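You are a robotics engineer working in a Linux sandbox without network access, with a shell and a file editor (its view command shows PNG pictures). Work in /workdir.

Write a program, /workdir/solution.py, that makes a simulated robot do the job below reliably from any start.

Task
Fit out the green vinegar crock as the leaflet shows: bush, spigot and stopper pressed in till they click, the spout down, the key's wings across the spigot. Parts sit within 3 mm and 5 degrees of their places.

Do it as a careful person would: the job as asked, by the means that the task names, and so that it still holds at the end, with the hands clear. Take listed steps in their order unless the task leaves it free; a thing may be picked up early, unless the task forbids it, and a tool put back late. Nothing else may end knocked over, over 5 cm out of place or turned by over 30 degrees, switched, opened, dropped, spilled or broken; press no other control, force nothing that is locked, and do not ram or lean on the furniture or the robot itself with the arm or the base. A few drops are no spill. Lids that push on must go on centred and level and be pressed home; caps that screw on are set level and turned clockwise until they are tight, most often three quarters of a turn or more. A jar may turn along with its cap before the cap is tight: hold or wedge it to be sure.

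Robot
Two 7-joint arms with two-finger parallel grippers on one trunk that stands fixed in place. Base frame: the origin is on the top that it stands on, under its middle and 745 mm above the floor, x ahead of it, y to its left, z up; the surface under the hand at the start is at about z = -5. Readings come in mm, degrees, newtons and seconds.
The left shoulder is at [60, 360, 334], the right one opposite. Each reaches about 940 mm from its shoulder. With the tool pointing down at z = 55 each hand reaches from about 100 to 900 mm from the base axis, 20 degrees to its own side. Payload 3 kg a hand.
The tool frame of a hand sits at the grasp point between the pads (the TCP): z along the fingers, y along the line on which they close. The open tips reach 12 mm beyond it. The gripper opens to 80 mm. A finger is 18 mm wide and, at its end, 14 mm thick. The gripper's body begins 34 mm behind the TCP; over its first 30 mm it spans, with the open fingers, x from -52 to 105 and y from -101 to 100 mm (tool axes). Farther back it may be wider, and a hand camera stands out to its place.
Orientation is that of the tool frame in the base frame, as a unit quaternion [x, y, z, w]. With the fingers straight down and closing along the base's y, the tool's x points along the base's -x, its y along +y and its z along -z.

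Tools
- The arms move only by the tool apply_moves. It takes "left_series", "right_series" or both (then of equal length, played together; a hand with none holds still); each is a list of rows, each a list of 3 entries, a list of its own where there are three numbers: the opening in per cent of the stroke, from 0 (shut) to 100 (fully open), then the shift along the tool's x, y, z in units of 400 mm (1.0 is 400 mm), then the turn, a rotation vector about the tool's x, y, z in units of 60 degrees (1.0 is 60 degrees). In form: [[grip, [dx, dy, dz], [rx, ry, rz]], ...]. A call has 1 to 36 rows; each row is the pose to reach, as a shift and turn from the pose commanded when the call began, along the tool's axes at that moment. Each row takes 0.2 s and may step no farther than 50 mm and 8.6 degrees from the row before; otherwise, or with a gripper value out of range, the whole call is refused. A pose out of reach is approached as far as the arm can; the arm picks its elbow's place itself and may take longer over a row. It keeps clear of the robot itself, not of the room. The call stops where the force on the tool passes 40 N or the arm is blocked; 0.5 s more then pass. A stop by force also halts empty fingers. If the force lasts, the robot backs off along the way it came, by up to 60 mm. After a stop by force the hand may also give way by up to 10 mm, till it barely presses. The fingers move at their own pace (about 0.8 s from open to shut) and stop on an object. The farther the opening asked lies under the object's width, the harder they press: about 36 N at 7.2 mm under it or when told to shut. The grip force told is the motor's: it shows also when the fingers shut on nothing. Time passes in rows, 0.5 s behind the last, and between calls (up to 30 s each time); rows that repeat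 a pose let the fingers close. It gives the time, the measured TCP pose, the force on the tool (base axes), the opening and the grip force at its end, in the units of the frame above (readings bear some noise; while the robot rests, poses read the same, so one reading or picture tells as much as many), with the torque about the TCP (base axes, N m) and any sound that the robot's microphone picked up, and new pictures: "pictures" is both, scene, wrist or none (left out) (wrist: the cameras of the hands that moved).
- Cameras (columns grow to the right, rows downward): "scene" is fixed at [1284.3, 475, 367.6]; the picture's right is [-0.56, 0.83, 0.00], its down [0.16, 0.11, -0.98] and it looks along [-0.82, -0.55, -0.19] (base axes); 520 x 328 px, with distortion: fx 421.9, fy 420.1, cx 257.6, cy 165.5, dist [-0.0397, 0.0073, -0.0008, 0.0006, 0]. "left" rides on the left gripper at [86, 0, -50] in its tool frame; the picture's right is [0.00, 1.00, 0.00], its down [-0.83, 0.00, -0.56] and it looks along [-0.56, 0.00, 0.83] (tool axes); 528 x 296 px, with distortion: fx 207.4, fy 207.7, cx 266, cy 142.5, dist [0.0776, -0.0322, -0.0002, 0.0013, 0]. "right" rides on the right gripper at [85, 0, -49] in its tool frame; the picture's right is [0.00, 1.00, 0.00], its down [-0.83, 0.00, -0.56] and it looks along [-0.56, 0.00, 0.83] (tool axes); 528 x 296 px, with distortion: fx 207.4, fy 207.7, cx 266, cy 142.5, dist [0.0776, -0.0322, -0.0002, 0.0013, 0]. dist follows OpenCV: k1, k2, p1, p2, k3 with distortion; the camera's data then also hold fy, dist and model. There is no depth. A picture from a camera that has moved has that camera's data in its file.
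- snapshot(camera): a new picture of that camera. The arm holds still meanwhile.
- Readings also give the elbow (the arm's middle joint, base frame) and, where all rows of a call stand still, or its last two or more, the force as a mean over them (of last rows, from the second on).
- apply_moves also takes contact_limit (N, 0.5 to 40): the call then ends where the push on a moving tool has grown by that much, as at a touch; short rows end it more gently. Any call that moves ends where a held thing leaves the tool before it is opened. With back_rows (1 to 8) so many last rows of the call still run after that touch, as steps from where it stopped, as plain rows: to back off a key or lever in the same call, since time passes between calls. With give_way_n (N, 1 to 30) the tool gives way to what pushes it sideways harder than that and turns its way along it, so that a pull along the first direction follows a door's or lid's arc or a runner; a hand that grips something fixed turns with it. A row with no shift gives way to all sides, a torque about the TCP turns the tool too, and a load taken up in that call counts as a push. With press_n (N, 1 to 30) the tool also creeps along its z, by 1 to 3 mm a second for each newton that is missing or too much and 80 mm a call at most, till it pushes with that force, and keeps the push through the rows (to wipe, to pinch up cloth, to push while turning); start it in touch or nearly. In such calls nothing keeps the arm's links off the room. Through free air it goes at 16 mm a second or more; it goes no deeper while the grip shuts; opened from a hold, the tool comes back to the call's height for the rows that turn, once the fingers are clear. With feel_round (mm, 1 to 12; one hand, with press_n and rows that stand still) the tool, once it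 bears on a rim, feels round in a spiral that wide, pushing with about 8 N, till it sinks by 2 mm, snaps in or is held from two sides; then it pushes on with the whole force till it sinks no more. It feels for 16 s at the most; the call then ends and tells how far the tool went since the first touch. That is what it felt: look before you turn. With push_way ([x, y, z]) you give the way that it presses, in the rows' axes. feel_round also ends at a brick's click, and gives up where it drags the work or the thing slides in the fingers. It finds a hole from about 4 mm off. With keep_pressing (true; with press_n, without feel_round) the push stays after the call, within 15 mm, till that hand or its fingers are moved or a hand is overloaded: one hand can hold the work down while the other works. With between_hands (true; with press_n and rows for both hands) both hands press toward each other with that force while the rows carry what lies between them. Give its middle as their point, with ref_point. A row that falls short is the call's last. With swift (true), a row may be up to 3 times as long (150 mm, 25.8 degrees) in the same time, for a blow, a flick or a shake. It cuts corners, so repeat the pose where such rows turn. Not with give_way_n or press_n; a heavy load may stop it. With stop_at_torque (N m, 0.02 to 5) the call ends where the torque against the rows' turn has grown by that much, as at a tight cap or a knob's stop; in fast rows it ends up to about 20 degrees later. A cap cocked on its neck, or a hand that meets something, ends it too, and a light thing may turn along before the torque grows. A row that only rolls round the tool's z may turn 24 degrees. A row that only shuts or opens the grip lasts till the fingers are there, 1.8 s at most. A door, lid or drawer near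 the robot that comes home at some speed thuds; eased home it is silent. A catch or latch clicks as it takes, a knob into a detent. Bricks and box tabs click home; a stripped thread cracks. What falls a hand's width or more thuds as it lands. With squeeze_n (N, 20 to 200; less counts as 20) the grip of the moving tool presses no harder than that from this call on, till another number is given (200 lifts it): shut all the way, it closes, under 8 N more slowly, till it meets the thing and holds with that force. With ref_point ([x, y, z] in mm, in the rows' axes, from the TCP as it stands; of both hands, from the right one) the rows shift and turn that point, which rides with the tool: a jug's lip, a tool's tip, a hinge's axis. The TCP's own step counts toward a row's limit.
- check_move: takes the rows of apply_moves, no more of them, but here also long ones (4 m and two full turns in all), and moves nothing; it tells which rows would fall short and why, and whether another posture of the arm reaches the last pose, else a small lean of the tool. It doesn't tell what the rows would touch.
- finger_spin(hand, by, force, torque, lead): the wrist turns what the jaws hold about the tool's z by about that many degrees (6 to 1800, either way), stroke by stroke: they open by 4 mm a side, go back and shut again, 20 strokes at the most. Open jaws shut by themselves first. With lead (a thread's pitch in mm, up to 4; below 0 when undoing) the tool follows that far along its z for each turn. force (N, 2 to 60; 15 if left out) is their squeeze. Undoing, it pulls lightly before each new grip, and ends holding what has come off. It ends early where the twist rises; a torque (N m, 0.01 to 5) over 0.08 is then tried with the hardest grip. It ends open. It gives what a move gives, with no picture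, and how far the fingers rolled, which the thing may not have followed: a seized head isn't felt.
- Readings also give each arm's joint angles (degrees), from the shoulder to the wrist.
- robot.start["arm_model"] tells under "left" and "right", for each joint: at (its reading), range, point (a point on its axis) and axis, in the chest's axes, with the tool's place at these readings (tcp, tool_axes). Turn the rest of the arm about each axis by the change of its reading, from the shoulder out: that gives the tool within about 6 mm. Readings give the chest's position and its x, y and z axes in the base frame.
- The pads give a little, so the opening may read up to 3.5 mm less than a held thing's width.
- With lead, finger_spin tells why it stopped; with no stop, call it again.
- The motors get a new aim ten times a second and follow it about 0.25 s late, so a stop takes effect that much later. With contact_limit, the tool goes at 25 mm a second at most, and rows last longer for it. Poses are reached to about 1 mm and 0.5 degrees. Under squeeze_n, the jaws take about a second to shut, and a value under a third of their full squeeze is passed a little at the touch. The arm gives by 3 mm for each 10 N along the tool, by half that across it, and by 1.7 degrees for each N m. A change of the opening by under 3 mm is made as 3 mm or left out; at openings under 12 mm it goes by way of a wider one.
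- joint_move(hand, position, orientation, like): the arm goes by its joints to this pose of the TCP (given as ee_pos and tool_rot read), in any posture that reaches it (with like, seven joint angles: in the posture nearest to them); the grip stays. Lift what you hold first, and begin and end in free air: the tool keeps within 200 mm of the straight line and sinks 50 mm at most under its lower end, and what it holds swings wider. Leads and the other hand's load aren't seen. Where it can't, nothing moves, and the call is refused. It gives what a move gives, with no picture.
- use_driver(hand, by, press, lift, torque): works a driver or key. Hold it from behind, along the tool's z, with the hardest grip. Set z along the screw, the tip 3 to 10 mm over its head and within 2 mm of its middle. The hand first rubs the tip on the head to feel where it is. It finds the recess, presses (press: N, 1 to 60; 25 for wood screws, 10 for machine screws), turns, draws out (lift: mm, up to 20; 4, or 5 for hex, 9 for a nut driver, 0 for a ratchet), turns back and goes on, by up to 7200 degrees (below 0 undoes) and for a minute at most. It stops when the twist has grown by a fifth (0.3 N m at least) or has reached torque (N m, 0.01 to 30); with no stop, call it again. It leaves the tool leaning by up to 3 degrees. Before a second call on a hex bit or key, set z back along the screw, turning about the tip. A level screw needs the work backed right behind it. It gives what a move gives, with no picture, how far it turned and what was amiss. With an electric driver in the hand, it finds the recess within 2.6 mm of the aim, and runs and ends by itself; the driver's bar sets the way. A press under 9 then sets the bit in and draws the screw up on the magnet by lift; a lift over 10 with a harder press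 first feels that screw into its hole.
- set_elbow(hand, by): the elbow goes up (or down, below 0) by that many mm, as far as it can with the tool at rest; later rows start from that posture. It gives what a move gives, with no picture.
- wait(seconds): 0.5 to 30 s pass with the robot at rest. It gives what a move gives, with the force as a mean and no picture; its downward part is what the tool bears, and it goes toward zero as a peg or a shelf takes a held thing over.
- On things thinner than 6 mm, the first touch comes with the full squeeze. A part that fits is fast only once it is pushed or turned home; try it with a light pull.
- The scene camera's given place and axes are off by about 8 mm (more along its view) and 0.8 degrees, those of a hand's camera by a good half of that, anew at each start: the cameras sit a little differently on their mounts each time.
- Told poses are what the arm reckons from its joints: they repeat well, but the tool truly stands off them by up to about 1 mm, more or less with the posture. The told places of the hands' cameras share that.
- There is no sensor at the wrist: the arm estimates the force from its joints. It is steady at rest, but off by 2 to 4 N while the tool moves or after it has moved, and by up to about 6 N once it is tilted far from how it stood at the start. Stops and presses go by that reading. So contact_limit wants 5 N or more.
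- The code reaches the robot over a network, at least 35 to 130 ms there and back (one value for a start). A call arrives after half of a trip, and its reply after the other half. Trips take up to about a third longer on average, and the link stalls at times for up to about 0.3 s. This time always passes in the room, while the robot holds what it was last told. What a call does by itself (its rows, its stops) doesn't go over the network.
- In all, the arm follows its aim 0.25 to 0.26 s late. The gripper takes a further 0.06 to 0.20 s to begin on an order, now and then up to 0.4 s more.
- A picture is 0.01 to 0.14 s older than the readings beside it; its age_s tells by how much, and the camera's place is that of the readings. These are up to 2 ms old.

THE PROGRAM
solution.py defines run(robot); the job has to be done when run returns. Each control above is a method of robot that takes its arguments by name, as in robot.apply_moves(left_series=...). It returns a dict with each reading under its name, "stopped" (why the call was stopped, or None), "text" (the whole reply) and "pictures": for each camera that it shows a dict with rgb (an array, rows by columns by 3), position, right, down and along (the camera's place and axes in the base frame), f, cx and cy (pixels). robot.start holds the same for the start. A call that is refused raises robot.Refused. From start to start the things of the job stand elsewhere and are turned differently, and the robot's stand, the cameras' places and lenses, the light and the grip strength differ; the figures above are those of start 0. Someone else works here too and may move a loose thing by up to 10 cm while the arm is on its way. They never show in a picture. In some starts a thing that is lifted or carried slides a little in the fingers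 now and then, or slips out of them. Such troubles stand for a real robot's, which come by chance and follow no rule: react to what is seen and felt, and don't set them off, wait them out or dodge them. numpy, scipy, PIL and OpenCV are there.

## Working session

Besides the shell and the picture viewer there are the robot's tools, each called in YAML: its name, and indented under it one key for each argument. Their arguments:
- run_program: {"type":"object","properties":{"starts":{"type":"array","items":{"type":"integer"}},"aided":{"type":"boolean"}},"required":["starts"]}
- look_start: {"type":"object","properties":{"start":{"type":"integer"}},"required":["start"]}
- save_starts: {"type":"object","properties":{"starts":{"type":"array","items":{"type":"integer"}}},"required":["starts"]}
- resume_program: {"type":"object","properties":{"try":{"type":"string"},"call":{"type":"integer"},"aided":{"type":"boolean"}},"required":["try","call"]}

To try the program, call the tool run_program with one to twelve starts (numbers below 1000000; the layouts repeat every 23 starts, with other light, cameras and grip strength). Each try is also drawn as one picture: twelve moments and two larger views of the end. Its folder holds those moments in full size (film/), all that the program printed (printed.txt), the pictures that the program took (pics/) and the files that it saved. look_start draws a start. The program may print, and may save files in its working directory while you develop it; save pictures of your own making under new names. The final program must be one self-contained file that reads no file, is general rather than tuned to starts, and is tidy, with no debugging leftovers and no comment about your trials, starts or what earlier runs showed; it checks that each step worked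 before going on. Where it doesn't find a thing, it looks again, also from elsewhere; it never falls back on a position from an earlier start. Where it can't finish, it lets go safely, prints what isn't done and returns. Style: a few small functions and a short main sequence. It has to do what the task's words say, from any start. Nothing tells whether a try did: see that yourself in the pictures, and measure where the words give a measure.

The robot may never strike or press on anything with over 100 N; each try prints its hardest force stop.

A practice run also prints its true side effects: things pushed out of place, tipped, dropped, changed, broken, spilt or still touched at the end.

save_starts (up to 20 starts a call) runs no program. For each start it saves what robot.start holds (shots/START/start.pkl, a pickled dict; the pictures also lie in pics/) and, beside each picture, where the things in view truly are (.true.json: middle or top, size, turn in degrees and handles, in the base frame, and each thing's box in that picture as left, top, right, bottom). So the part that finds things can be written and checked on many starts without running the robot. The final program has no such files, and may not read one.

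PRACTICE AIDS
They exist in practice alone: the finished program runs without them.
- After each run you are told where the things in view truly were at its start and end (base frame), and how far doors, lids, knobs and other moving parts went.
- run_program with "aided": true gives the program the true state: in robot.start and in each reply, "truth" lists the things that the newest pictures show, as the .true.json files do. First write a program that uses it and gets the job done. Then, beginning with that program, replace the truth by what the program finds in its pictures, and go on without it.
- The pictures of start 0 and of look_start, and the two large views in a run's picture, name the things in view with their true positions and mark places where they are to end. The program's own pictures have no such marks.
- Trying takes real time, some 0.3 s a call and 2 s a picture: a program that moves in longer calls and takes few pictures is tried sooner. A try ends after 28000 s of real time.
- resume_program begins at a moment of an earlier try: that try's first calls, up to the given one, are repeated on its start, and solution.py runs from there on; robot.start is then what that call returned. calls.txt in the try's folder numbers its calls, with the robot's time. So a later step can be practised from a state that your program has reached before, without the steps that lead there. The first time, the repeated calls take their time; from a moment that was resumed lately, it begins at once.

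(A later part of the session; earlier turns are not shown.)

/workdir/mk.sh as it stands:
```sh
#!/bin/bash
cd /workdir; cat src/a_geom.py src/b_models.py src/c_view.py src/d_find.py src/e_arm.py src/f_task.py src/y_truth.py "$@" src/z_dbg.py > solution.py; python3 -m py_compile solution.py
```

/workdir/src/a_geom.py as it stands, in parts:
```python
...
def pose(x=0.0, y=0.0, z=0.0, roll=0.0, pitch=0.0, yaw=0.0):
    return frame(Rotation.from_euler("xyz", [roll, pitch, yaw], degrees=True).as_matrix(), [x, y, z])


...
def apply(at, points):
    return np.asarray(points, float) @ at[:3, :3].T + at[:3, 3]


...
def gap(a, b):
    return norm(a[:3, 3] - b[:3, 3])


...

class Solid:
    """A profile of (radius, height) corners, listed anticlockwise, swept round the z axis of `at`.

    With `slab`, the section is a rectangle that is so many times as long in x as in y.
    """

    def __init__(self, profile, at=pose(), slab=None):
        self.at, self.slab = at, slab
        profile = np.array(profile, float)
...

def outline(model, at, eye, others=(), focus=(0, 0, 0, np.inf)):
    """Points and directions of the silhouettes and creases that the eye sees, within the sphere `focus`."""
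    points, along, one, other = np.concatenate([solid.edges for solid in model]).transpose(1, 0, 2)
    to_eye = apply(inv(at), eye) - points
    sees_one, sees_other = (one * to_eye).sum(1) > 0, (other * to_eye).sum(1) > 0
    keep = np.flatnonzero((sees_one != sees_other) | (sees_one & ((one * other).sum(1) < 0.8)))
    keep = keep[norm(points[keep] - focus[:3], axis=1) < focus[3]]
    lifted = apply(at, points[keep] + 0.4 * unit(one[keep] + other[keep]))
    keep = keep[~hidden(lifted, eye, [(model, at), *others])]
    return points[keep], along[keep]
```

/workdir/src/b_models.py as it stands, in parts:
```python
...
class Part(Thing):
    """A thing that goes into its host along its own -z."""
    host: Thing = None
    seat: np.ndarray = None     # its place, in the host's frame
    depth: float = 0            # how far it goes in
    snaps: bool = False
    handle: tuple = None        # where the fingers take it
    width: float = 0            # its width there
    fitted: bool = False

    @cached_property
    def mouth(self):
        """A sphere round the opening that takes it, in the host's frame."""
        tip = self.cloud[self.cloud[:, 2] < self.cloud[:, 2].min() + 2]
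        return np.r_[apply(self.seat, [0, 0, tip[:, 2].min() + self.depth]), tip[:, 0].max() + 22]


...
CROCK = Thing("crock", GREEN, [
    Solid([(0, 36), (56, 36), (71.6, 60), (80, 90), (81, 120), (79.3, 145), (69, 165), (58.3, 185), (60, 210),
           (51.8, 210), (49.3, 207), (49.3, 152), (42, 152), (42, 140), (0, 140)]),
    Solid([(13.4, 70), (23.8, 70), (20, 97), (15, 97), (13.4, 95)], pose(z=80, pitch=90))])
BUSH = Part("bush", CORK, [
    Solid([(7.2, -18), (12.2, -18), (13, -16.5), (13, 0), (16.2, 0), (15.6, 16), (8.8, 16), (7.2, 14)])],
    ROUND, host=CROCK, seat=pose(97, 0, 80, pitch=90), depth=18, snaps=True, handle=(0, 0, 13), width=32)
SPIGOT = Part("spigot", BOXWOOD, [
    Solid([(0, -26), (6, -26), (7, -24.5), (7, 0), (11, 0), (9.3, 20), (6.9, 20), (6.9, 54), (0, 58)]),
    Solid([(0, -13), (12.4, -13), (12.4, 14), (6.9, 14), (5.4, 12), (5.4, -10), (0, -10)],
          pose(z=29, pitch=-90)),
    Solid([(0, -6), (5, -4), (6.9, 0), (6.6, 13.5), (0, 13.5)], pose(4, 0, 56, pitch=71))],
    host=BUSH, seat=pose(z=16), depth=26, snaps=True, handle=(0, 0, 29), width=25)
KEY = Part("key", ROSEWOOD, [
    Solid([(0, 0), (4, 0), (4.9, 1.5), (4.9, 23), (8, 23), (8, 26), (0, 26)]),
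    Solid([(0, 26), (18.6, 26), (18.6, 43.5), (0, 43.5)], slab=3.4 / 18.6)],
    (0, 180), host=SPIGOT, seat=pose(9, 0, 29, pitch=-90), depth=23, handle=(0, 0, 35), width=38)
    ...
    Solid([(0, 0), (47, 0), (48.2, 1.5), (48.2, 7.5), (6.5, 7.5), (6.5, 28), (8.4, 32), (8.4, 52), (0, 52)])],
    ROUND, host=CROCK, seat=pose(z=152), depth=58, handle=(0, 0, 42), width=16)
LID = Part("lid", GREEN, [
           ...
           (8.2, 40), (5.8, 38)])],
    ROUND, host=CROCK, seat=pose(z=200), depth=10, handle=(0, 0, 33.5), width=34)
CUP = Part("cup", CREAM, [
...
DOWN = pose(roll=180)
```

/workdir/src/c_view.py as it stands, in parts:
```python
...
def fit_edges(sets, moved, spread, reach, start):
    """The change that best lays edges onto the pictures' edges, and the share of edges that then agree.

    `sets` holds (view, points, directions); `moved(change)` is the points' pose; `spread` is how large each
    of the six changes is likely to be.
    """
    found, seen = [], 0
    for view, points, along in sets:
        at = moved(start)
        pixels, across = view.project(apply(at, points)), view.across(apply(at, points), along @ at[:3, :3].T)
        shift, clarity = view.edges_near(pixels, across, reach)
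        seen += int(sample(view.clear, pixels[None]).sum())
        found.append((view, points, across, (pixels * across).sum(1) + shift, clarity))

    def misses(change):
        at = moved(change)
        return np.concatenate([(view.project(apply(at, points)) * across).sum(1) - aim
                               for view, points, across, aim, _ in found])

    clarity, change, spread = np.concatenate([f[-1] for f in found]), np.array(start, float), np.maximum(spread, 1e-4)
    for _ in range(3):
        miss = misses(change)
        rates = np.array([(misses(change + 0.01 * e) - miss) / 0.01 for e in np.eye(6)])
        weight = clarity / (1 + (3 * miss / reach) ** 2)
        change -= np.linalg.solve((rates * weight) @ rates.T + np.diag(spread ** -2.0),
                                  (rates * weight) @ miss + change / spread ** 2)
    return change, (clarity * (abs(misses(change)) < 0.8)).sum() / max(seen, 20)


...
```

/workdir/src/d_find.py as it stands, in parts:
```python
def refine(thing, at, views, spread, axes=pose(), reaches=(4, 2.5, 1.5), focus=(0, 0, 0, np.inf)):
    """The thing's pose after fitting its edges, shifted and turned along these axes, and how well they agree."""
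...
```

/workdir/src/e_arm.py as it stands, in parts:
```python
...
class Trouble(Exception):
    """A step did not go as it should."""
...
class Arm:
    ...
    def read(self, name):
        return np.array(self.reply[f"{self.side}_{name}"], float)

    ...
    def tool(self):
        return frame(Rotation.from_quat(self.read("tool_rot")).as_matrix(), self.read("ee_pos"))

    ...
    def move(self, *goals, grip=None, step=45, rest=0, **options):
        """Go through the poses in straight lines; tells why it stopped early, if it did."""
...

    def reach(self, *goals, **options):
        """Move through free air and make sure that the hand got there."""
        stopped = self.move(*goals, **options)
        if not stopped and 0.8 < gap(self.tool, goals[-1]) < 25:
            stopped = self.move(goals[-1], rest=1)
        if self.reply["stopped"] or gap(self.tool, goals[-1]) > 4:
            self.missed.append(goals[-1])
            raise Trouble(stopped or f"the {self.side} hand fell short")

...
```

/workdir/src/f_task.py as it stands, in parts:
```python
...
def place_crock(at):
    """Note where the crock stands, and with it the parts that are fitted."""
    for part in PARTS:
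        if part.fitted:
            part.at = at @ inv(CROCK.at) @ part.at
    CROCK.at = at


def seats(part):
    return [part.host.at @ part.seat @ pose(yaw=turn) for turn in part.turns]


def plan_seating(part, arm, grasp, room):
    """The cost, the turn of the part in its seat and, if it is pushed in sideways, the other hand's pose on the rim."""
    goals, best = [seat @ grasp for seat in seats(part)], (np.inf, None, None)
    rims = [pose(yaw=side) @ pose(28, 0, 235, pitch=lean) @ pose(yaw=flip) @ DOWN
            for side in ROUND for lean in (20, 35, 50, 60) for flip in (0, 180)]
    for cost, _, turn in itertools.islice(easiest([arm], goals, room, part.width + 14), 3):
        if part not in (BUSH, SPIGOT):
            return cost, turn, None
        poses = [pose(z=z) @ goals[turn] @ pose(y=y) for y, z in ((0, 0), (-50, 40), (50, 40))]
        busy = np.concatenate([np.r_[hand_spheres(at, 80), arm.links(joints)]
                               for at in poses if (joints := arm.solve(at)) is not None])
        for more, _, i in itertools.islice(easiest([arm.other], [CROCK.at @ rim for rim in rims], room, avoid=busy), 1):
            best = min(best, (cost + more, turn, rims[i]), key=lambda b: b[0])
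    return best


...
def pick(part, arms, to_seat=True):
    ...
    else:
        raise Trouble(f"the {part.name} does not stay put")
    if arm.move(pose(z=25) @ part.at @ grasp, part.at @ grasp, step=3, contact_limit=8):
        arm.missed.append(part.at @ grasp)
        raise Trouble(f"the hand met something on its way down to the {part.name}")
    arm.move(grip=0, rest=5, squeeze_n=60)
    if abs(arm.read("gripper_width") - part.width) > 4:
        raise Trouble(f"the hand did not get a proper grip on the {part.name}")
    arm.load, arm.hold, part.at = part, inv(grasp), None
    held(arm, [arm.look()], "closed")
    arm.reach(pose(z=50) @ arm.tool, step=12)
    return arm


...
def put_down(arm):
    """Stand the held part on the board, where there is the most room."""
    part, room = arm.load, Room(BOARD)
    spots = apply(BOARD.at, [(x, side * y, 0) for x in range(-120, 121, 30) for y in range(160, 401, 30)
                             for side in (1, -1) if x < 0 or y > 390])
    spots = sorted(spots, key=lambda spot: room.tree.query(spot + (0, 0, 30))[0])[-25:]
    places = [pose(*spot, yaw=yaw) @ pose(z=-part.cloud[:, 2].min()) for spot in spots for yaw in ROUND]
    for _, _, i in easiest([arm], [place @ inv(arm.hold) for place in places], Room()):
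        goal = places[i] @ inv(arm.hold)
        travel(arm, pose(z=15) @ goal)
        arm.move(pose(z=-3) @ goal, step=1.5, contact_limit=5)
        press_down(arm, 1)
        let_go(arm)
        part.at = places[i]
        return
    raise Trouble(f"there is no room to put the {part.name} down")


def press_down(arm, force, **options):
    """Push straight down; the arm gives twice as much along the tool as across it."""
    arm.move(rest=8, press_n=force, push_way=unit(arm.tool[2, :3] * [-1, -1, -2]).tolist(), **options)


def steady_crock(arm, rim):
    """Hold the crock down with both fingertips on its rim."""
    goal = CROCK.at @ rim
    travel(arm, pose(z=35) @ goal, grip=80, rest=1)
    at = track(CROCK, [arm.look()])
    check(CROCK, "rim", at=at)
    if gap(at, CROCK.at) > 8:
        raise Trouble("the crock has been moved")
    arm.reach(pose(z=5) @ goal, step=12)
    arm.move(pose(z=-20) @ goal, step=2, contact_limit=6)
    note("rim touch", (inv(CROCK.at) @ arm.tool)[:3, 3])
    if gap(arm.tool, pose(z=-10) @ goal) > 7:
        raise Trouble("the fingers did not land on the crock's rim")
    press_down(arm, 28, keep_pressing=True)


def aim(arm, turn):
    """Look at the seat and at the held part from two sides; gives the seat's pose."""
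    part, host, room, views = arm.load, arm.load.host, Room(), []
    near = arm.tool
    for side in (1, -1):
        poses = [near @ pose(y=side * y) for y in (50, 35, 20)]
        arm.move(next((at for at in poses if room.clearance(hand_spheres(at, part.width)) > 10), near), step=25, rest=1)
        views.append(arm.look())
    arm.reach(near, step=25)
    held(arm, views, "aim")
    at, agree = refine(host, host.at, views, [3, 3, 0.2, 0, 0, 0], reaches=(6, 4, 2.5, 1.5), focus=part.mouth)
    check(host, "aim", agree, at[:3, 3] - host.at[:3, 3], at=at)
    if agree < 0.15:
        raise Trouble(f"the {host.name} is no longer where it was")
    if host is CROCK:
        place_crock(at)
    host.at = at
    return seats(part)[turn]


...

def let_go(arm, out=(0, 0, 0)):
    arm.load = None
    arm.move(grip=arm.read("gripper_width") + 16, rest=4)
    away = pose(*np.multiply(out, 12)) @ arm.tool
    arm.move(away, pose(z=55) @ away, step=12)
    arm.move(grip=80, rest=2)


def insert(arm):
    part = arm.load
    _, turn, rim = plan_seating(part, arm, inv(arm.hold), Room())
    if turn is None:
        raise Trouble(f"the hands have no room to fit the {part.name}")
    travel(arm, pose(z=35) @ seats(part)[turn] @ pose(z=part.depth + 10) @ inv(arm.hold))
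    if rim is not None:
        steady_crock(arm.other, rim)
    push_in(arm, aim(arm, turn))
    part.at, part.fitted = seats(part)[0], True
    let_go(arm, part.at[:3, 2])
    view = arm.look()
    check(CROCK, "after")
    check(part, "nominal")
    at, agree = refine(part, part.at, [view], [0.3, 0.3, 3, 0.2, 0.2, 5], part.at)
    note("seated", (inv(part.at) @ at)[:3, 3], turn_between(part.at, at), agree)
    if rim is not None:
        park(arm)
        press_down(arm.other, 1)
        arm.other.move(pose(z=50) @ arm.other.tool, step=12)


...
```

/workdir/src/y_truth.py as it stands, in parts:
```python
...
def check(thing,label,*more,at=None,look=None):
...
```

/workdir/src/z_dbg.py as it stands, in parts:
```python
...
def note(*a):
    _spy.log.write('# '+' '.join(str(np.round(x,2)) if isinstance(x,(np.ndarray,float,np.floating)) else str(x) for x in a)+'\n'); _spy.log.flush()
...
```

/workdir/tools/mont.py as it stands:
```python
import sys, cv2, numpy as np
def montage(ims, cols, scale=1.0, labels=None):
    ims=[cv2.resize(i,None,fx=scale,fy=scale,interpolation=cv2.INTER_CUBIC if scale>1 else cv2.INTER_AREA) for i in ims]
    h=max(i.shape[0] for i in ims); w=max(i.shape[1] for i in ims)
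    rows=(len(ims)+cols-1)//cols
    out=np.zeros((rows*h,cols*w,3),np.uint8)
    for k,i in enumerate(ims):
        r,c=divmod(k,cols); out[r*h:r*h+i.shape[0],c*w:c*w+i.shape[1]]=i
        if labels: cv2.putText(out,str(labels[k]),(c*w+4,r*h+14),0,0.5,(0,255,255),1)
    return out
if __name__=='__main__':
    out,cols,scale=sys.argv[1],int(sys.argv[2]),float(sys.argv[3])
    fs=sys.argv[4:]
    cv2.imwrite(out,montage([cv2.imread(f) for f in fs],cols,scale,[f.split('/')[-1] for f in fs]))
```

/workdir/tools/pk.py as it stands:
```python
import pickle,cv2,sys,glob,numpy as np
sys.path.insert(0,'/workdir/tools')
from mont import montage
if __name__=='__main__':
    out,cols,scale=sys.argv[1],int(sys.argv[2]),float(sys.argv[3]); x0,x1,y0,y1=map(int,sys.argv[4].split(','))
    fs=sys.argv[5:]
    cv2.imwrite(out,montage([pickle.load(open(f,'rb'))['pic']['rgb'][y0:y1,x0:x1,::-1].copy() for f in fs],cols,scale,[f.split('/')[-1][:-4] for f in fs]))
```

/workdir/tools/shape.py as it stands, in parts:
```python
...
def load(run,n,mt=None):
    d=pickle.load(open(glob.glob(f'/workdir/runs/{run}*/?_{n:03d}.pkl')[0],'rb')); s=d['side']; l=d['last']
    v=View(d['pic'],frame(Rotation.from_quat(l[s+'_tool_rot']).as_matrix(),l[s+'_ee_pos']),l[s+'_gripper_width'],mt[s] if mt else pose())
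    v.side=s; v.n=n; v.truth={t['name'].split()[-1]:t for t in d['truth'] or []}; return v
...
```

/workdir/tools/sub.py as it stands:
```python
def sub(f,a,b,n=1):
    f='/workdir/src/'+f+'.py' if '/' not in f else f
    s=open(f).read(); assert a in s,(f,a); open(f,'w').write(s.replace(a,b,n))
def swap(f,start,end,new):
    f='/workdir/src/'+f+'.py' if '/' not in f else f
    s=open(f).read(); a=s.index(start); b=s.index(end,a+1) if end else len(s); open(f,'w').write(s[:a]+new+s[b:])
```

```bash
cd /workdir && for r in 014 015; do echo RUN $r; ./lg $r | sed -n '/== spigot/,$p' | grep -vE 'find |survey|hover|track|held aim' | sed -E 's/ w=[^ ]* q=\[[^]]*\]//'; done
```

```text
RUN 014
/workdir/runs/014_start0/log.txt:# ===== spigot
/workdir/runs/014_start0/log.txt:# plan spigot 197.81 right 70.0
/workdir/runs/014_start0/log.txt:# travel left 1 54.38
/workdir/runs/014_start0/log.txt:# travel right 1 74.25
/workdir/runs/014_start0/log.txt:# near spigot err [1. 0. 0.9] yaw -0.1 tilt 90
/workdir/runs/014_start0/log.txt:# held closed [0.84 0.01 0.9 ] [-0.05 0.93 0.09] 0.72
/workdir/runs/014_start0/log.txt:# in hand spigot err [1.2 0.1 1.3] yaw -0.1 tilt 90
/workdir/runs/014_start0/log.txt:# travel right 2 47.16
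/workdir/runs/014_start0/log.txt:# travel left 1 50.19
/workdir/runs/014_start0/log.txt:# rim crock err [-3.2 -0.1 0.3] yaw 0.2 tilt 90
/workdir/runs/014_start0/log.txt:83 left {'contact_limit': 6} t=187.2 p=[402.6, -80.2, 231.8] F=[0.6, 1.6, -1.9] stops so far: 1, the hardest at 68 N | stopped in row 12 (left hand): TOUCH
/workdir/runs/014_start0/log.txt:# rim touch [-24.51 13.28 224.49]
/workdir/runs/014_start0/log.txt:# in hand spigot err [0.8 0. 0.4] yaw -0.8 tilt 90
/workdir/runs/014_start0/log.txt:# aim bush err [1.3 0.2 0. ] yaw 0.2 tilt 90 0.78 [ 0.69 -1.04 -0.28]
/workdir/runs/014_start0/log.txt:# before spigot err [0.7 0.4 0.9] yaw -0.8 tilt 90
/workdir/runs/014_start0/log.txt:93 right {'contact_limit': 7} t=200.7 p=[567.7, -120.4, 89.9] F=[1.0, 0.6, 1.2] stops so far: 1, the hardest at 68 N | stopped in row 15 (right hand): TOUCH
/workdir/runs/014_start0/log.txt:# short [ 1.11 -0.2 0.52] [0.9 0.75 1.2 ]
/workdir/runs/014_start0/log.txt:# short [ 1.11 -0.2 0.52] [0.9 0.75 1.2 ]
/workdir/runs/014_start0/log.txt:# short [ 0.69 -0.77 1.32] [11.38 3.59 -2.7 ]
/workdir/runs/014_start0/log.txt:# short [ 0.51 -0.9 1.72] [17.88 4.8 -5.1 ]
/workdir/runs/014_start0/log.txt:96 right {'press_n': 24} t=207.2 p=[565.4, -121.0, 91.2] F=[23.3, -0.3, -4.1] heard: snap | stops so far: 1, the hardest at 68 N
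/workdir/runs/014_start0/log.txt:# short [-1.08 -1.15 1.82] [23.07 3.28 -4.1 ]
/workdir/runs/014_start0/log.txt:# short [-0.89 -1.02 1.12] [ 1.8 -0.53 -0. ]
/workdir/runs/014_start0/log.txt:# after crock err [0.2 0.8 0.3] yaw 1.2 tilt 90
/workdir/runs/014_start0/log.txt:# nominal spigot err [1.4 1.4 0.6] yaw 1.2 tilt 90
/workdir/runs/014_start0/log.txt:# seated [-0.09 -1.24 -0.5 ] [ 0.47 -0.09 -0.21] 0.8
/workdir/runs/014_start0/log.txt:# travel right 1 47.08
/workdir/runs/014_start0/log.txt:# ===== key
/workdir/runs/014_start0/log.txt:# plan key 82.99 left 5.0
/workdir/runs/014_start0/log.txt:# travel left 3 36.53
/workdir/runs/014_start0/log.txt:# near key err [ 0.4 -0.4 0.3] yaw 0.3 tilt 0
/workdir/runs/014_start0/log.txt:# held closed [-2.89 -0.05 2.43] [-0.07 3.22 0.53] 0.62
/workdir/runs/014_start0/log.txt:# in hand key err [ 1.7 -0.1 0.4] yaw 0.2 tilt 0
/workdir/runs/014_start0/log.txt:# travel left 1 37.98
/workdir/runs/014_start0/log.txt:# in hand key err [ 1.2 -0.6 1.4] yaw 0.0 tilt 1
/workdir/runs/014_start0/log.txt:# aim spigot err [-0.4 -0.2 0.7] yaw 1.2 tilt 90 0.75 [-1.78 -1.61 0.04]
/workdir/runs/014_start0/log.txt:# before key err [ 1.7 -0.4 0.7] yaw 0.0 tilt 1
/workdir/runs/014_start0/log.txt:124 left {'contact_limit': 7} t=257.7 p=[565.2, -122.0, 128.9] F=[1.3, 1.6, -3.5] stops so far: 1, the hardest at 68 N | stopped in row 10 (left hand): TOUCH
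/workdir/runs/014_start0/log.txt:# short [ 1.03 -0.3 13.33] [ 1.04 1.78 -3.5 ]
/workdir/runs/014_start0/log.txt:125 left {'press_n': 8, 'feel_round': 4} t=265.8 p=[564.8, -121.8, 120.1] F=[1.6, 0.7, -0.7] the left tool went since the first touch: [-0.5, 0.6, -7.4] | stops so far: 1, the harde
/workdir/runs/014_start0/log.txt:# short [ 0.6 -0.16 4.53] [ 1.47 0.94 -0.7 ]
/workdir/runs/014_start3/log.txt:# mount [-1.04 4.86 9.55 0. 0. 0.21] 1.59 1.06
/workdir/runs/014_start3/log.txt:# mount [ 4.46 -2.76 11.15 0. -0. 0.02] 0.86 0.6
/workdir/runs/014_start3/log.txt:# board 0.53
/workdir/runs/014_start3/log.txt:# crock 1.5
/workdir/runs/014_start3/log.txt:# travel right 1 188.86
/workdir/runs/014_start3/log.txt:# travel left 1 197.25
/workdir/runs/014_start3/log.txt:# travel left 1 190.54
/workdir/runs/014_start3/log.txt:# travel right 1 77.38
/workdir/runs/014_start3/log.txt:# close crock err [-1.7 -0.2 0.9] yaw -0.2 tilt 90 0.64
/workdir/runs/014_start3/log.txt:# travel right 1 74.04
/workdir/runs/014_start3/log.txt:# ===== bush
/workdir/runs/014_start3/log.txt:# plan bush 216.61 right 65.0
/workdir/runs/014_start3/log.txt:# travel right 1 86.87
/workdir/runs/014_start3/log.txt:# near bush err [ 0.9 -0.3 0.9] yaw -0.5 tilt 90
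/workdir/runs/014_start3/log.txt:# held closed [-0.63 -0.16 0.32] [-0.39 -0.01 -0.84] 0.63
/workdir/runs/014_start3/log.txt:# in hand bush err [ 2.1 -0.1 0.5] yaw -0.7 tilt 90
/workdir/runs/014_start3/log.txt:# travel right 2 33.05
/workdir/runs/014_start3/log.txt:# travel left 1 50.2
/workdir/runs/014_start3/log.txt:# rim crock err [-2.9 1.1 0.9] yaw -0.2 tilt 90
/workdir/runs/014_start3/log.txt:45 left {'contact_limit': 6} t=114.1 p=[438.6, -33.6, 230.3] F=[-0.1, 0.1, -0.1] stopped in row 11 (left hand): TOUCH
/workdir/runs/014_start3/log.txt:# rim touch [-24.2 13.72 224.44]
/workdir/runs/014_start3/log.txt:46 left {'press_n': 28, 'keep_pressing': True} t=116.3 p=[438.9, -35.6, 230.2] F=[0.8, 0.3, -0.1] stops so far: 1, the hardest at 40 N | stopped in row 8 (left hand): the force on the 
/workdir/runs/014_start3/log.txt:# in hand bush err [ 2. -0.9 0.3] yaw -1.2 tilt 90
/workdir/runs/014_start3/log.txt:# aim crock err [ 0.1 -0.1 0.6] yaw -0.2 tilt 90 0.59 [ 0.75 0.05 -0.31]
/workdir/runs/014_start3/log.txt:# before bush err [ 2.1 -1.1 0.3] yaw -1.2 tilt 90
/workdir/runs/014_start3/log.txt:54 right {'contact_limit': 7} t=125.2 p=[574.6, -66.0, 87.9] F=[1.4, 0.9, -1.5] stops so far: 1, the hardest at 40 N | stopped in row 12 (right hand): TOUCH
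/workdir/runs/014_start3/log.txt:# short [ 2.98 -0.48 0.38] [ 1.28 1.07 -1.5 ]
/workdir/runs/014_start3/log.txt:# short [ 2.98 -0.48 0.38] [ 1.28 1.07 -1.5 ]
/workdir/runs/014_start3/log.txt:# short [ 2.03 -1.71 0.78] [10.96 0.97 -4.2 ]
/workdir/runs/014_start3/log.txt:56 right {'press_n': 18} t=129.6 p=[564.9, -66.2, 88.5] F=[13.5, -2.0, -3.2] heard: snap | stops so far: 1, the hardest at 40 N
/workdir/runs/014_start3/log.txt:# short [-6.62 -1.89 0.98] [13.64 -0.3 -3.2 ]
/workdir/runs/014_start3/log.txt:# short [-5.86 -1.49 -0.32] [ 2.86 -4.28 -3.3 ]
/workdir/runs/014_start3/log.txt:# after crock err [ 7.1 -0.1 0.6] yaw -0.2 tilt 90
/workdir/runs/014_start3/log.txt:# nominal bush err [ 7.9 -0.2 0.6] yaw -0.2 tilt 90
/workdir/runs/014_start3/log.txt:# seated [ 0.02 -0.37 0.41] [ 0.01 -0.01 0. ] 0.15
/workdir/runs/014_start3/log.txt:# travel right 2 34.57
/workdir/runs/014_start3/log.txt:# ===== spigot
/workdir/runs/014_start3/log.txt:# plan spigot 198.25 left 75.0
/workdir/runs/014_start3/log.txt:# travel left 2 36.27
/workdir/runs/014_start3/log.txt:# near spigot err [0.2 0.6 0.5] yaw -0.4 tilt 90
/workdir/runs/014_start3/log.txt:# held closed [ 0.18 0.02 -0.56] [ 0.04 0.51 -0.06] 0.62
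/workdir/runs/014_start3/log.txt:# in hand spigot err [0.7 0.6 0.9] yaw -0.4 tilt 90
/workdir/runs/014_start3/log.txt:# travel left 2 48.94
/workdir/runs/014_start3/log.txt:# travel right 5 45.16
/workdir/runs/014_start3/log.txt:# rim crock err [6.3 0.1 0.6] yaw -0.2 tilt 90
/workdir/runs/014_start3/log.txt:82 right {'contact_limit': 6} t=190.6 p=[435.8, -61.2, 230.1] F=[-1.8, -1.3, 0.8] stops so far: 1, the hardest at 40 N | stopped in row 10 (right hand): TOUCH
/workdir/runs/014_start3/log.txt:# rim touch [-24.28 -14.15 224.55]
/workdir/runs/014_start3/log.txt:83 right {'press_n': 28, 'keep_pressing': True} t=191.7 p=[436.8, -59.7, 230.1] F=[0.7, -1.1, 0.1] stops so far: 2, the hardest at 44 N | stopped in row 3 (right hand): the force on t
/workdir/runs/014_start3/log.txt:# in hand spigot err [1.1 0.5 1. ] yaw -1.3 tilt 90
/workdir/runs/014_start3/log.txt:# aim bush err [6. 0.7 0.5] yaw 0.8 tilt 90 0.32 [-1.88 0.84 -0.01]
/workdir/runs/014_start3/log.txt:# before spigot err [1.1 0.6 0.6] yaw -0.9 tilt 90
/workdir/runs/014_start3/log.txt:92 left {'contact_limit': 7} t=202.9 p=[599.0, -67.4, 88.1] F=[-0.4, -2.6, 1.0] stops so far: 2, the hardest at 44 N | stopped in row 15 (left hand): TOUCH
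/workdir/runs/014_start3/log.txt:# short [-2.25 -0.56 0.14] [-0.07 -2.63 1. ]
/workdir/runs/014_start3/log.txt:# short [-2.25 -0.56 0.14] [-0.07 -2.63 1. ]
/workdir/runs/014_start3/log.txt:# short [-4.86 1.74 1.04] [12.11 -4.12 -0.5 ]
/workdir/runs/014_start3/log.txt:# short [-10.18 3.18 1.54] [16.83 -1.61 -0.9 ]
/workdir/runs/014_start3/log.txt:# short [-25.82 2.53 1.34] [13.53 -1.02 -0.1 ]
/workdir/runs/014_start3/log.txt:# short [-52.73 2.47 1.54] [14.9 -3.07 1.7 ]
RUN 015grep: /workdir/runs/015*/log.txt: No such file or directory
```

```bash
cd /workdir && cat > lg <<'E'
#!/bin/bash
# short view of a run's log: ./lg RUN_startN [regex] [width]
grep -hE "${2:-^#|heard|stopped|out of reach|feel_round}" /workdir/runs/$1/log.txt | sed -E 's/apply_moves //; s/, .push_way.: \[[^]]*\]//; s/; the commanded pose.*//; s/the force on the tool changed by as much as was asked/TOUCH/; s/ +/ /g; s/CHECK //; s/stops so far: [0-9]+, the hardest at [0-9]+ N( \| )?//; s/the force on the tool passed its limit at/LIMIT/; s/\(the readings.*//; s/ \((left|right) hand\)//'"; s/'//g" | cut -c1-${3:-260}
E
./lg 014_start0 . | grep -B4 -A3 LIMIT;  ./lg 014_start0 'keep_press|feel_round' 500; ./lg 014_start3 'keep_press'; grep -E "key|spigot" runs/014_start0/printed.txt | head -3; python3 - <<'E'
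import pickle,glob
for f in sorted(glob.glob('/workdir/runs/014_start0/*.pkl'),key=lambda f:f[-7:])[-1:]:
    d=pickle.load(open(f,'rb'))
    for t in d['truth']:
        if t['name'].split()[-1] in('key','spigot','bush','crock'): print(t)
E
```

```text
# rim crock err [-2.5 0.3 0.3] yaw 0.2 tilt 90
46 left {} t=109.3 p=[403.4, -79.5, 247.6] F=[0.4, 1.5, -2.1] w=80.0/0.1 q=[7, 2, 44, 137, -15, 23, 25] 
47 left {contact_limit: 6} t=112.0 p=[403.4, -79.7, 231.6] F=[1.0, 1.0, -0.9] w=80.0/0.0 q=[8, 5, 43, 137, -21, 21, 30] stopped in row 11: TOUCH
# rim touch [-24.16 13.88 224.26]
48 left {press_n: 28, keep_pressing: True} t=113.1 p=[403.2, -81.4, 232.0] F=[-1.4, -0.6, -0.2] w=80.0/0.0 q=[8, 5, 43, 137, -21, 21, 30] stopped in row 3: LIMIT 68 N 
49 right {} t=114.3 p=[569.8, -76.9, 148.2] F=[-2.8, -0.6, 0.9] w=30.9/34.8 q=[-10, 44, 32, 95, 20, 80, 8] 
50 snapshot right {camera: right} 
51 right {} t=115.9 p=[556.4, -162.3, 98.4] F=[-1.8, 0.8, 1.0] w=30.9/34.3 q=[-15, 43, 28, 102, 18, 78, -1] 
48 left {press_n: 28, keep_pressing: True} t=113.1 p=[403.2, -81.4, 232.0] F=[-1.4, -0.6, -0.2] w=80.0/0.0 q=[8, 5, 43, 137, -21, 21, 30] stopped in row 3: LIMIT 68 N 
84 left {press_n: 28, keep_pressing: True} t=189.3 p=[403.4, -81.8, 231.2] F=[-6.2, 8.1, 27.4] w=79.7/0.1 q=[12, 5, 40, 137, -21, 20, 30] 
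125 left {press_n: 8, feel_round: 4} t=265.8 p=[564.8, -121.8, 120.1] F=[1.6, 0.7, -0.7] w=38.0/35.6 q=[23, 45, 25, 87, -17, 55, -134] the left tool went since the first touch: [-0.5, 0.6, -7.4] | stopped in row 10: it sank and bears again, or is held from two sides
46 left {press_n: 28, keep_pressing: True} t=116.3 p=[438.9, -35.6, 230.2] F=[0.8, 0.3, -0.1] w=79.8/0.1 q=[-2, 3, 48, 140, -15, 19, 21] stopped in row 8: LIMIT 40 N 
83 right {press_n: 28, keep_pressing: True} t=191.7 p=[436.8, -59.7, 230.1] F=[0.7, -1.1, 0.1] w=80.1/0.1 q=[-22, -14, 69, 158, 23, -5, 4] stopped in row 3: LIMIT 44 N 
<run_path>.Trouble: the key did not go home
{'name': 'spigot key', 'centre': [563.0, -121.0, 129.0], 'size': [38.0, 16.0, 44.0], 'yaw': 81.0, 'tilt': 1, 'foot_top_z': [107.0, 151.0]}
{'name': 'cork bush', 'centre': [519.0, -113.0, 87.0], 'size': [32.0, 32.0, 34.0], 'yaw': 80.0, 'tilt': 90, 'foot_top_z': [65.0, 108.0]}
{'name': 'boxwood spigot', 'centre': [556.0, -120.0, 83.0], 'size': [25.0, 35.0, 93.0], 'yaw': 80.0, 'tilt': 90, 'foot_top_z': [66.0, 101.0]}
{'name': 'stoneware crock', 'centre': [433.0, -99.0, 112.0], 'size': [162.0, 210.0, 177.0], 'yaw': 80.0, 'tilt': 90, 'foot_top_z': [7.0, 217.0]}
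```

```bash
cd /workdir && python3 - <<'E'
import sys; sys.path.insert(0,'tools')
from sub import *
swap('b_models','''    fitted: bool = False
''','''

# Tints''','''    mouth: tuple = WHOLE        # the sphere of the host that is looked at to aim it
    fitted: bool = False
''')
sub('a_geom','focus=(0, 0, 0, np.inf)','focus=WHOLE')
sub('d_find','focus=(0, 0, 0, np.inf)','focus=WHOLE')
sub('a_geom','class Solid:','WHOLE = (0, 0, 0, np.inf)\n\n\nclass Solid:')
sub('b_models','handle=(0, 0, 13), width=32)','handle=(0, 0, 13), width=32,\n    mouth=(97, 0, 80, 34))')
sub('b_models','width=16)','width=16, mouth=(0, 0, 210, 66))')
sub('b_models','width=34)','width=34, mouth=(0, 0, 210, 66))')
sub('e_arm','''    def reach(self, *goals, **options):''','''    def reach(self, *goals, within=1.5, **options):''')
sub('e_arm','''        if not stopped and 0.8 < gap(self.tool, goals[-1]) < 25:
            stopped = self.move(goals[-1], rest=1)
''','''        for _ in range(3):
            if not stopped and within < gap(self.tool, goals[-1]) < 25:
                stopped = self.move(goals[-1], rest=1)
''')
sub('f_task','part not in (BUSH, SPIGOT):','part not in (BUSH, SPIGOT, KEY):')
sub('f_task','''    arm.load, arm.hold, part.at = part, inv(grasp), None
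''','''    hold = inv(arm.tool) @ part.at
    arm.load, arm.hold, part.at = part, pose(y=-apply(hold, part.handle)[1]) @ hold, None
''')
swap('f_task','def press_down','def steady','''def press(arm, way, force, **options):
    return arm.move(rest=8, press_n=force, push_way=(way @ arm.tool[:3, :3]).tolist(), **options)


''')
sub('f_task','press_down(arm, 1)','press(arm, DOWN[:3, 2], 1)')
sub('f_task','press_down(arm.other, 1)','press(arm.other, DOWN[:3, 2], 1)')
sub('f_task','''    press_down(arm, 28, keep_pressing=True)
''','''    for force in (5, 12, 19, 26):
        if press(arm, DOWN[:3, 2], force, keep_pressing=True) or gap(arm.tool, pose(z=-10) @ goal) > 10:
            raise Trouble("the fingers did not stay on the crock's rim")
''')
swap('f_task','    at, agree = refine(host, host.at','def let_go','''    fits = [refine(host, pose(x, y) @ host.at, views, [4, 4, 0, 0, 0, 2 * (host is SPIGOT)], focus=part.mouth)
            for x, y in itertools.product((0, -4, 4), repeat=2)]
    at, agree = max(fits, key=lambda fit: fit[1])
    check(host, "aim", agree, at[:3, 3] - host.at[:3, 3], at=at)
    if agree < 0.25:
        raise Trouble(f"the {host.name} is no longer where it was")
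    place_crock(at @ inv(host.at) @ CROCK.at)
    return seats(part)[turn]


def push_in(arm, seat):
    """Bring the held part into its seat, feeling for the hole if it lands on the rim, and press it home."""
    part, goal, out = arm.load, seat @ inv(arm.hold), seat[:3, 2]

    def short():
        return (arm.tool[:3, 3] - goal[:3, 3]) @ out

    def home():
        note("short", (arm.tool[:3, 3] - goal[:3, 3]) @ CROCK.at[:3, :3], arm.read("wrist_force") @ CROCK.at[:3, :3])
        return ("snap" in arm.heard or "click" in arm.heard) if part.snaps else short() < 1.5

    arm.reach(pose(*out * (part.depth + 5)) @ goal, step=12, within=0.4)
    check(part, "before", at=arm.tool @ arm.hold, look=arm)
    arm.heard = ""
    arm.move(pose(*-out * 4) @ goal, step=2.5, contact_limit=7)
    home()
    if short() > part.depth - 4:
        press(arm, -out, 8, feel_round=4)
    for _ in range(3):
        if short() > 4:
            arm.move(pose(*-out * (short() + 4)) @ arm.tool, step=2.5, contact_limit=8)
            home()
    for force in (6, 12, 18, 24, 30) if part.snaps else (6, 12, 18):
        press(arm, -out, force)
        if home() or short() < -5:
            break
    press(arm, -out, 2)
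    if short() > 3.5 or (part.snaps and not home()):
        raise Trouble(f"the {part.name} did not go home")
    place_crock(pose(*(arm.tool - goal)[:2, 3]) @ CROCK.at)


''')
E
./mk.sh
```

```text
(no output)
```

run_program:
  starts: [0,3]
  aided: true

```text
start 0: the program ran to its end; ended at 286 s after 126 calls; force stops 1, the hardest at 40 N; side effects: crock is still touched; crock key is still touched; picture: runs/015_start0/film.png
truly, at the start (base frame, mm): spigot key middle [576.0, 303.0, 29.0], turned 93.0 degrees; round wooden grate middle [306.0, -332.0, 33.0], turned 91.0 degrees; stoneware lid middle [466.0, 279.0, 27.0], turned -28.0 degrees; filling cup middle [474.0, -417.0, 39.0], turned -120.0 degrees; cork bush middle [518.0, -313.0, 29.0], turned 81.0 degrees; boxwood spigot middle [591.0, 90.0, 35.0], turned 81.0 degrees; knobbed stopper middle [367.0, 80.0, 25.0], turned 140.0 degrees; stoneware crock middle [433.0, -98.0, 112.0], turned 81.0 degrees; leaflet middle [223.0, 199.0, 127.0], turned 78.0 degrees
truly, at the end (base frame, mm): spigot key middle [565.0, -118.0, 166.0], turned 74.0 degrees; round wooden grate middle [306.0, -332.0, 33.0], turned 91.0 degrees; stoneware lid middle [466.0, 278.0, 27.0], turned -28.0 degrees; filling cup middle [474.0, -417.0, 39.0], turned -120.0 degrees; cork bush middle [519.0, -113.0, 87.0], turned 80.0 degrees; boxwood spigot middle [556.0, -120.0, 83.0], turned 80.0 degrees; knobbed stopper middle [367.0, 79.0, 25.0], turned 140.0 degrees; stoneware crock middle [433.0, -98.0, 112.0], turned 80.0 degrees; crock parts board middle [493.0, -108.0, 17.0], turned 81.0 degrees; leaflet middle [223.0, 199.0, 127.0], turned 78.0 degrees; brown carton back bottom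 flap middle [528.0, -37.0, -215.0], turned to 0.0 degrees (shut 90.0, open 0.0); brown carton front bottom flap middle [505.0, -185.0, -224.0], turned to 0.0 degrees (shut 90.0, open 0.0); brown carton left bottom flap middle [496.0, -219.0, -217.0], turned to 0.0 degrees (shut 90.0, open 0.0)
truly, parts that move: brown carton left bottom flap turns from 90 (shut) to 0 (open) degrees: 0 at the start, 0 to 0 on the way, 0 at the end; brown carton front bottom flap turns from 90 (shut) to 0 (open) degrees: 0 at the start, 0 to 0 on the way, 0 at the end; brown carton back bottom flap turns from 90 (shut) to 0 (open) degrees: 0 at the start, 0 to 0 on the way, 0 at the end
Traceback (most recent call last):
  File "solution.py", line 993, in run
    try: _run(_spy)
         ~~~~^^^^^^
  File "solution.py", line 942, in run
    insert(pick(part, arms))
    ~~~~~~^^^^^^^^^^^^^^^^^^
  File "solution.py", line 911, in insert
    steady_crock(arm.other, rim)
    ~~~~~~~~~~~~^^^^^^^^^^^^^^^^
  File "solution.py", line 841, in steady_crock
    raise Trouble("the fingers did not stay on the crock's rim")
<run_path>.Trouble: the fingers did not stay on the crock's rim

start 3: the program ran to its end; ended at 205 s after 88 calls; force stops 1, the hardest at 40 N; side effects: crock is still touched; crock spigot is still touched; picture: runs/015_start3/film.png
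truly, at the start (base frame, mm): spigot key middle [631.0, 295.0, 27.0], turned 114.0 degrees; round wooden grate middle [326.0, -362.0, 31.0], turned 0.0 degrees; stoneware lid middle [493.0, 315.0, 25.0], turned -11.0 degrees; filling cup middle [417.0, -389.0, 37.0], turned -79.0 degrees; cork bush middle [561.0, -264.0, 27.0], turned 83.0 degrees; boxwood spigot middle [622.0, 141.0, 34.0], turned 83.0 degrees; knobbed stopper middle [420.0, 180.0, 24.0], turned -144.0 degrees; stoneware crock middle [470.0, -51.0, 110.0], turned 83.0 degrees; leaflet middle [229.0, 221.0, 126.0], turned 77.0 degrees
truly, at the end (base frame, mm): spigot key middle [632.0, 295.0, 27.0], turned 114.0 degrees; stoneware lid middle [493.0, 315.0, 25.0], turned -11.0 degrees; filling cup middle [417.0, -389.0, 37.0], turned -79.0 degrees; cork bush middle [556.0, -64.0, 85.0], turned 82.0 degrees; boxwood spigot middle [631.0, -72.0, 116.0], turned 83.0 degrees; knobbed stopper middle [420.0, 180.0, 24.0], turned -144.0 degrees; stoneware crock middle [469.0, -51.0, 110.0], turned 82.0 degrees; crock parts board middle [530.0, -59.0, 16.0], turned 83.0 degrees; brown carton back bottom flap middle [563.0, 13.0, -216.0], turned to 0.0 degrees (shut 90.0, open 0.0); brown carton front bottom flap middle [544.0, -136.0, -225.0], turned to 0.0 degrees (shut 90.0, open 0.0); brown carton left bottom flap middle [535.0, -170.0, -219.0], turned to 0.0 degrees (shut 90.0, open 0.0); brown carton right bottom flap middle [563.0, 48.0, -222.0], turned to -0.0 degrees (shut 90.0, open 0.0); leaflet middle [229.0, 221.0, 126.0], turned 77.0 degrees
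truly, parts that move: brown carton left bottom flap turns from 90 (shut) to 0 (open) degrees: 0 at the start, 0 to 0 on the way, 0 at the end; brown carton front bottom flap turns from 90 (shut) to 0 (open) degrees: 0 at the start, 0 to 0 on the way, 0 at the end; brown carton back bottom flap turns from 90 (shut) to 0 (open) degrees: 0 at the start, 0 to 0 on the way, 0 at the end; brown carton right bottom flap turns from 90 (shut) to 0 (open) degrees: -0 at the start, -0 to -0 on the way, -0 at the end
Traceback (most recent call last):
  File "solution.py", line 993, in run
    try: _run(_spy)
         ~~~~^^^^^^
  File "solution.py", line 942, in run
    insert(pick(part, arms))
    ~~~~~~^^^^^^^^^^^^^^^^^^
  File "solution.py", line 911, in insert
    steady_crock(arm.other, rim)
    ~~~~~~~~~~~~^^^^^^^^^^^^^^^^
  File "solution.py", line 841, in steady_crock
    raise Trouble("the fingers did not stay on the crock's rim")
<run_path>.Trouble: the fingers did not stay on the crock's rim
```

```bash
cd /workdir && for r in 015_start0; do echo RUN $r; ./lg $r '^#|heard|LIMIT|reach|feel|26,' | sed -n '/== spigot/,$p' | grep -vE 'travel|find |survey|hover|track|held aim|rim |in hand|after' | sed -E 's/ w=[^ ]* q=\[[^]]*\]//'; done
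```

```text
RUN 015_start0
# ===== spigot
# plan spigot 197.68 right 70.0
# near spigot err [ 1. -0.2 1.1] yaw -0.0 tilt 90
# held closed [0.54 0.03 0.41] [ 0.01 0.61 -0.12] 0.73
86 left {press_n: 26, keep_pressing: True} t=202.5 p=[403.8, -80.8, 231.3] F=[-1.9, 7.9, 26.4] 
# aim bush err [1.4 0.3 0.5] yaw 0.2 tilt 90 0.79 [ 1.49 0.57 -0. ]
# before spigot err [ 0.5 -0.3 1.3] yaw -0.7 tilt 90
# short [ 0.96 -0.3 0.7 ] [ 1.12 0.58 -0.1 ]
# short [ 0.84 -0.22 0.8 ] [ 5.72 -0.33 1.1 ]
# short [ 0.69 -0.55 1. ] [12.32 -0.52 -2.3 ]
# short [ 0.48 -0.48 1.4 ] [16.41 1.22 -3.9 ]
101 right {press_n: 24} t=223.2 p=[566.8, -119.6, 91.4] F=[23.7, 0.6, -2.9] heard: snap
# short [-0.78 -0.88 1.7 ] [23.33 4.22 -2.9 ]
# short [-0.46 -0.32 0.7 ] [ 2.33 -1.97 2.5 ]
# nominal spigot err [0.9 0.3 1.1] yaw 0.2 tilt 90
# seated [ 0.01 -0.31 -0.12] [ 0.12 -0.08 -0.03] 0.84
# ===== key
# plan key 191.34 left 15.0
# near key err [ 2. -0.6 0.5] yaw 7.9 tilt 0
# held closed [-0.38 -0.05 0.63] [ 0.05 2.75 -0.27] 0.62
```

```bash
cd /workdir && for r in 015_start0 015_start3; do ./lg $r . | tail -7;  ./lg $r 'key' | tail -12; done; python3 tools/pk.py v/a.png 2 1.2 0,528,0,296 $(ls runs/015_start0/*.pkl | awk -F_ '{print $NF, $0}' | sort | tail -4 | cut -d' ' -f2)
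```

```text
# rim crock err [-2.8 -1. 0.5] yaw 0.2 tilt 90
122 right {} t=277.8 p=[400.1, -107.9, 247.1] F=[0.7, 0.1, 1.4] w=80.0/0.0 q=[1, -24, 51, 166, 47, 0, -13] 
123 right {contact_limit: 6} t=280.4 p=[399.5, -107.5, 231.8] F=[-0.3, -0.5, 2.2] w=80.0/0.1 q=[1, -20, 52, 166, 47, -5, -14] stopped in row 11: TOUCH
# rim touch [-24.62 -14.19 224.29]
124 right {press_n: 5, keep_pressing: True} t=282.6 p=[399.6, -107.5, 231.8] F=[1.8, -0.5, 5.5] w=80.0/0.1 q=[2, -20, 52, 166, 47, -5, -14] 
125 right {press_n: 12, keep_pressing: True} t=284.7 p=[398.4, -106.9, 231.5] F=[0.9, 0.0, 7.7] w=79.8/0.0 q=[2, -20, 52, 166, 47, -5, -13] 
126 right {press_n: 19, keep_pressing: True} t=286.3 p=[398.2, -106.7, 231.5] F=[2.7, -2.4, 2.1] w=80.0/0.1 q=[2, -20, 51, 166, 47, -5, -14] stopped in row 5: LIMIT 40 N 
# find key 1.27
# survey key err [-1.5 -1.2 0.5] yaw -0.7 tilt 0
# ===== key
# plan key 191.34 left 15.0
# track key 0.42 0.58
# hover key err [ 2.1 -1.3 0.5] yaw 0.6 tilt 0
# track key 0.31 0.46
# near key err [ 2. -0.6 0.5] yaw 7.9 tilt 0
# in hand key err [ 2. -0.4 0.5] yaw 7.9 tilt 0
# rim crock err [-2.5 -1. 0.8] yaw -0.0 tilt 90
84 right {} t=196.9 p=[436.5, -62.1, 245.9] F=[-1.3, -2.3, -0.8] w=80.1/0.0 q=[-14, -17, 62, 158, 25, -2, 2] 
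85 right {contact_limit: 6} t=199.6 p=[436.5, -62.5, 230.5] F=[-0.2, -1.4, -0.5] w=80.1/0.1 q=[-20, -14, 67, 159, 23, -5, 3] stopped in row 11: TOUCH
# rim touch [-24.4 -14.13 224.7 ]
86 right {press_n: 5, keep_pressing: True} t=201.8 p=[436.8, -61.7, 230.5] F=[-4.9, -4.7, 8.0] w=79.8/0.1 q=[-21, -14, 67, 159, 23, -6, 3] 
87 right {press_n: 12, keep_pressing: True} t=204.1 p=[436.1, -61.5, 230.4] F=[-7.7, -5.0, 14.1] w=79.8/0.1 q=[-20, -14, 67, 159, 23, -6, 3] 
88 right {press_n: 19, keep_pressing: True} t=205.1 p=[435.5, -61.4, 230.4] F=[-2.2, -2.8, 0.6] w=79.8/0.0 q=[-20, -14, 67, 159, 23, -5, 4] stopped in row 3: LIMIT 40 N 
# find key 1.4
# survey key err [ 0.5 -0.6 0.8] yaw 0.5 tilt 0
```

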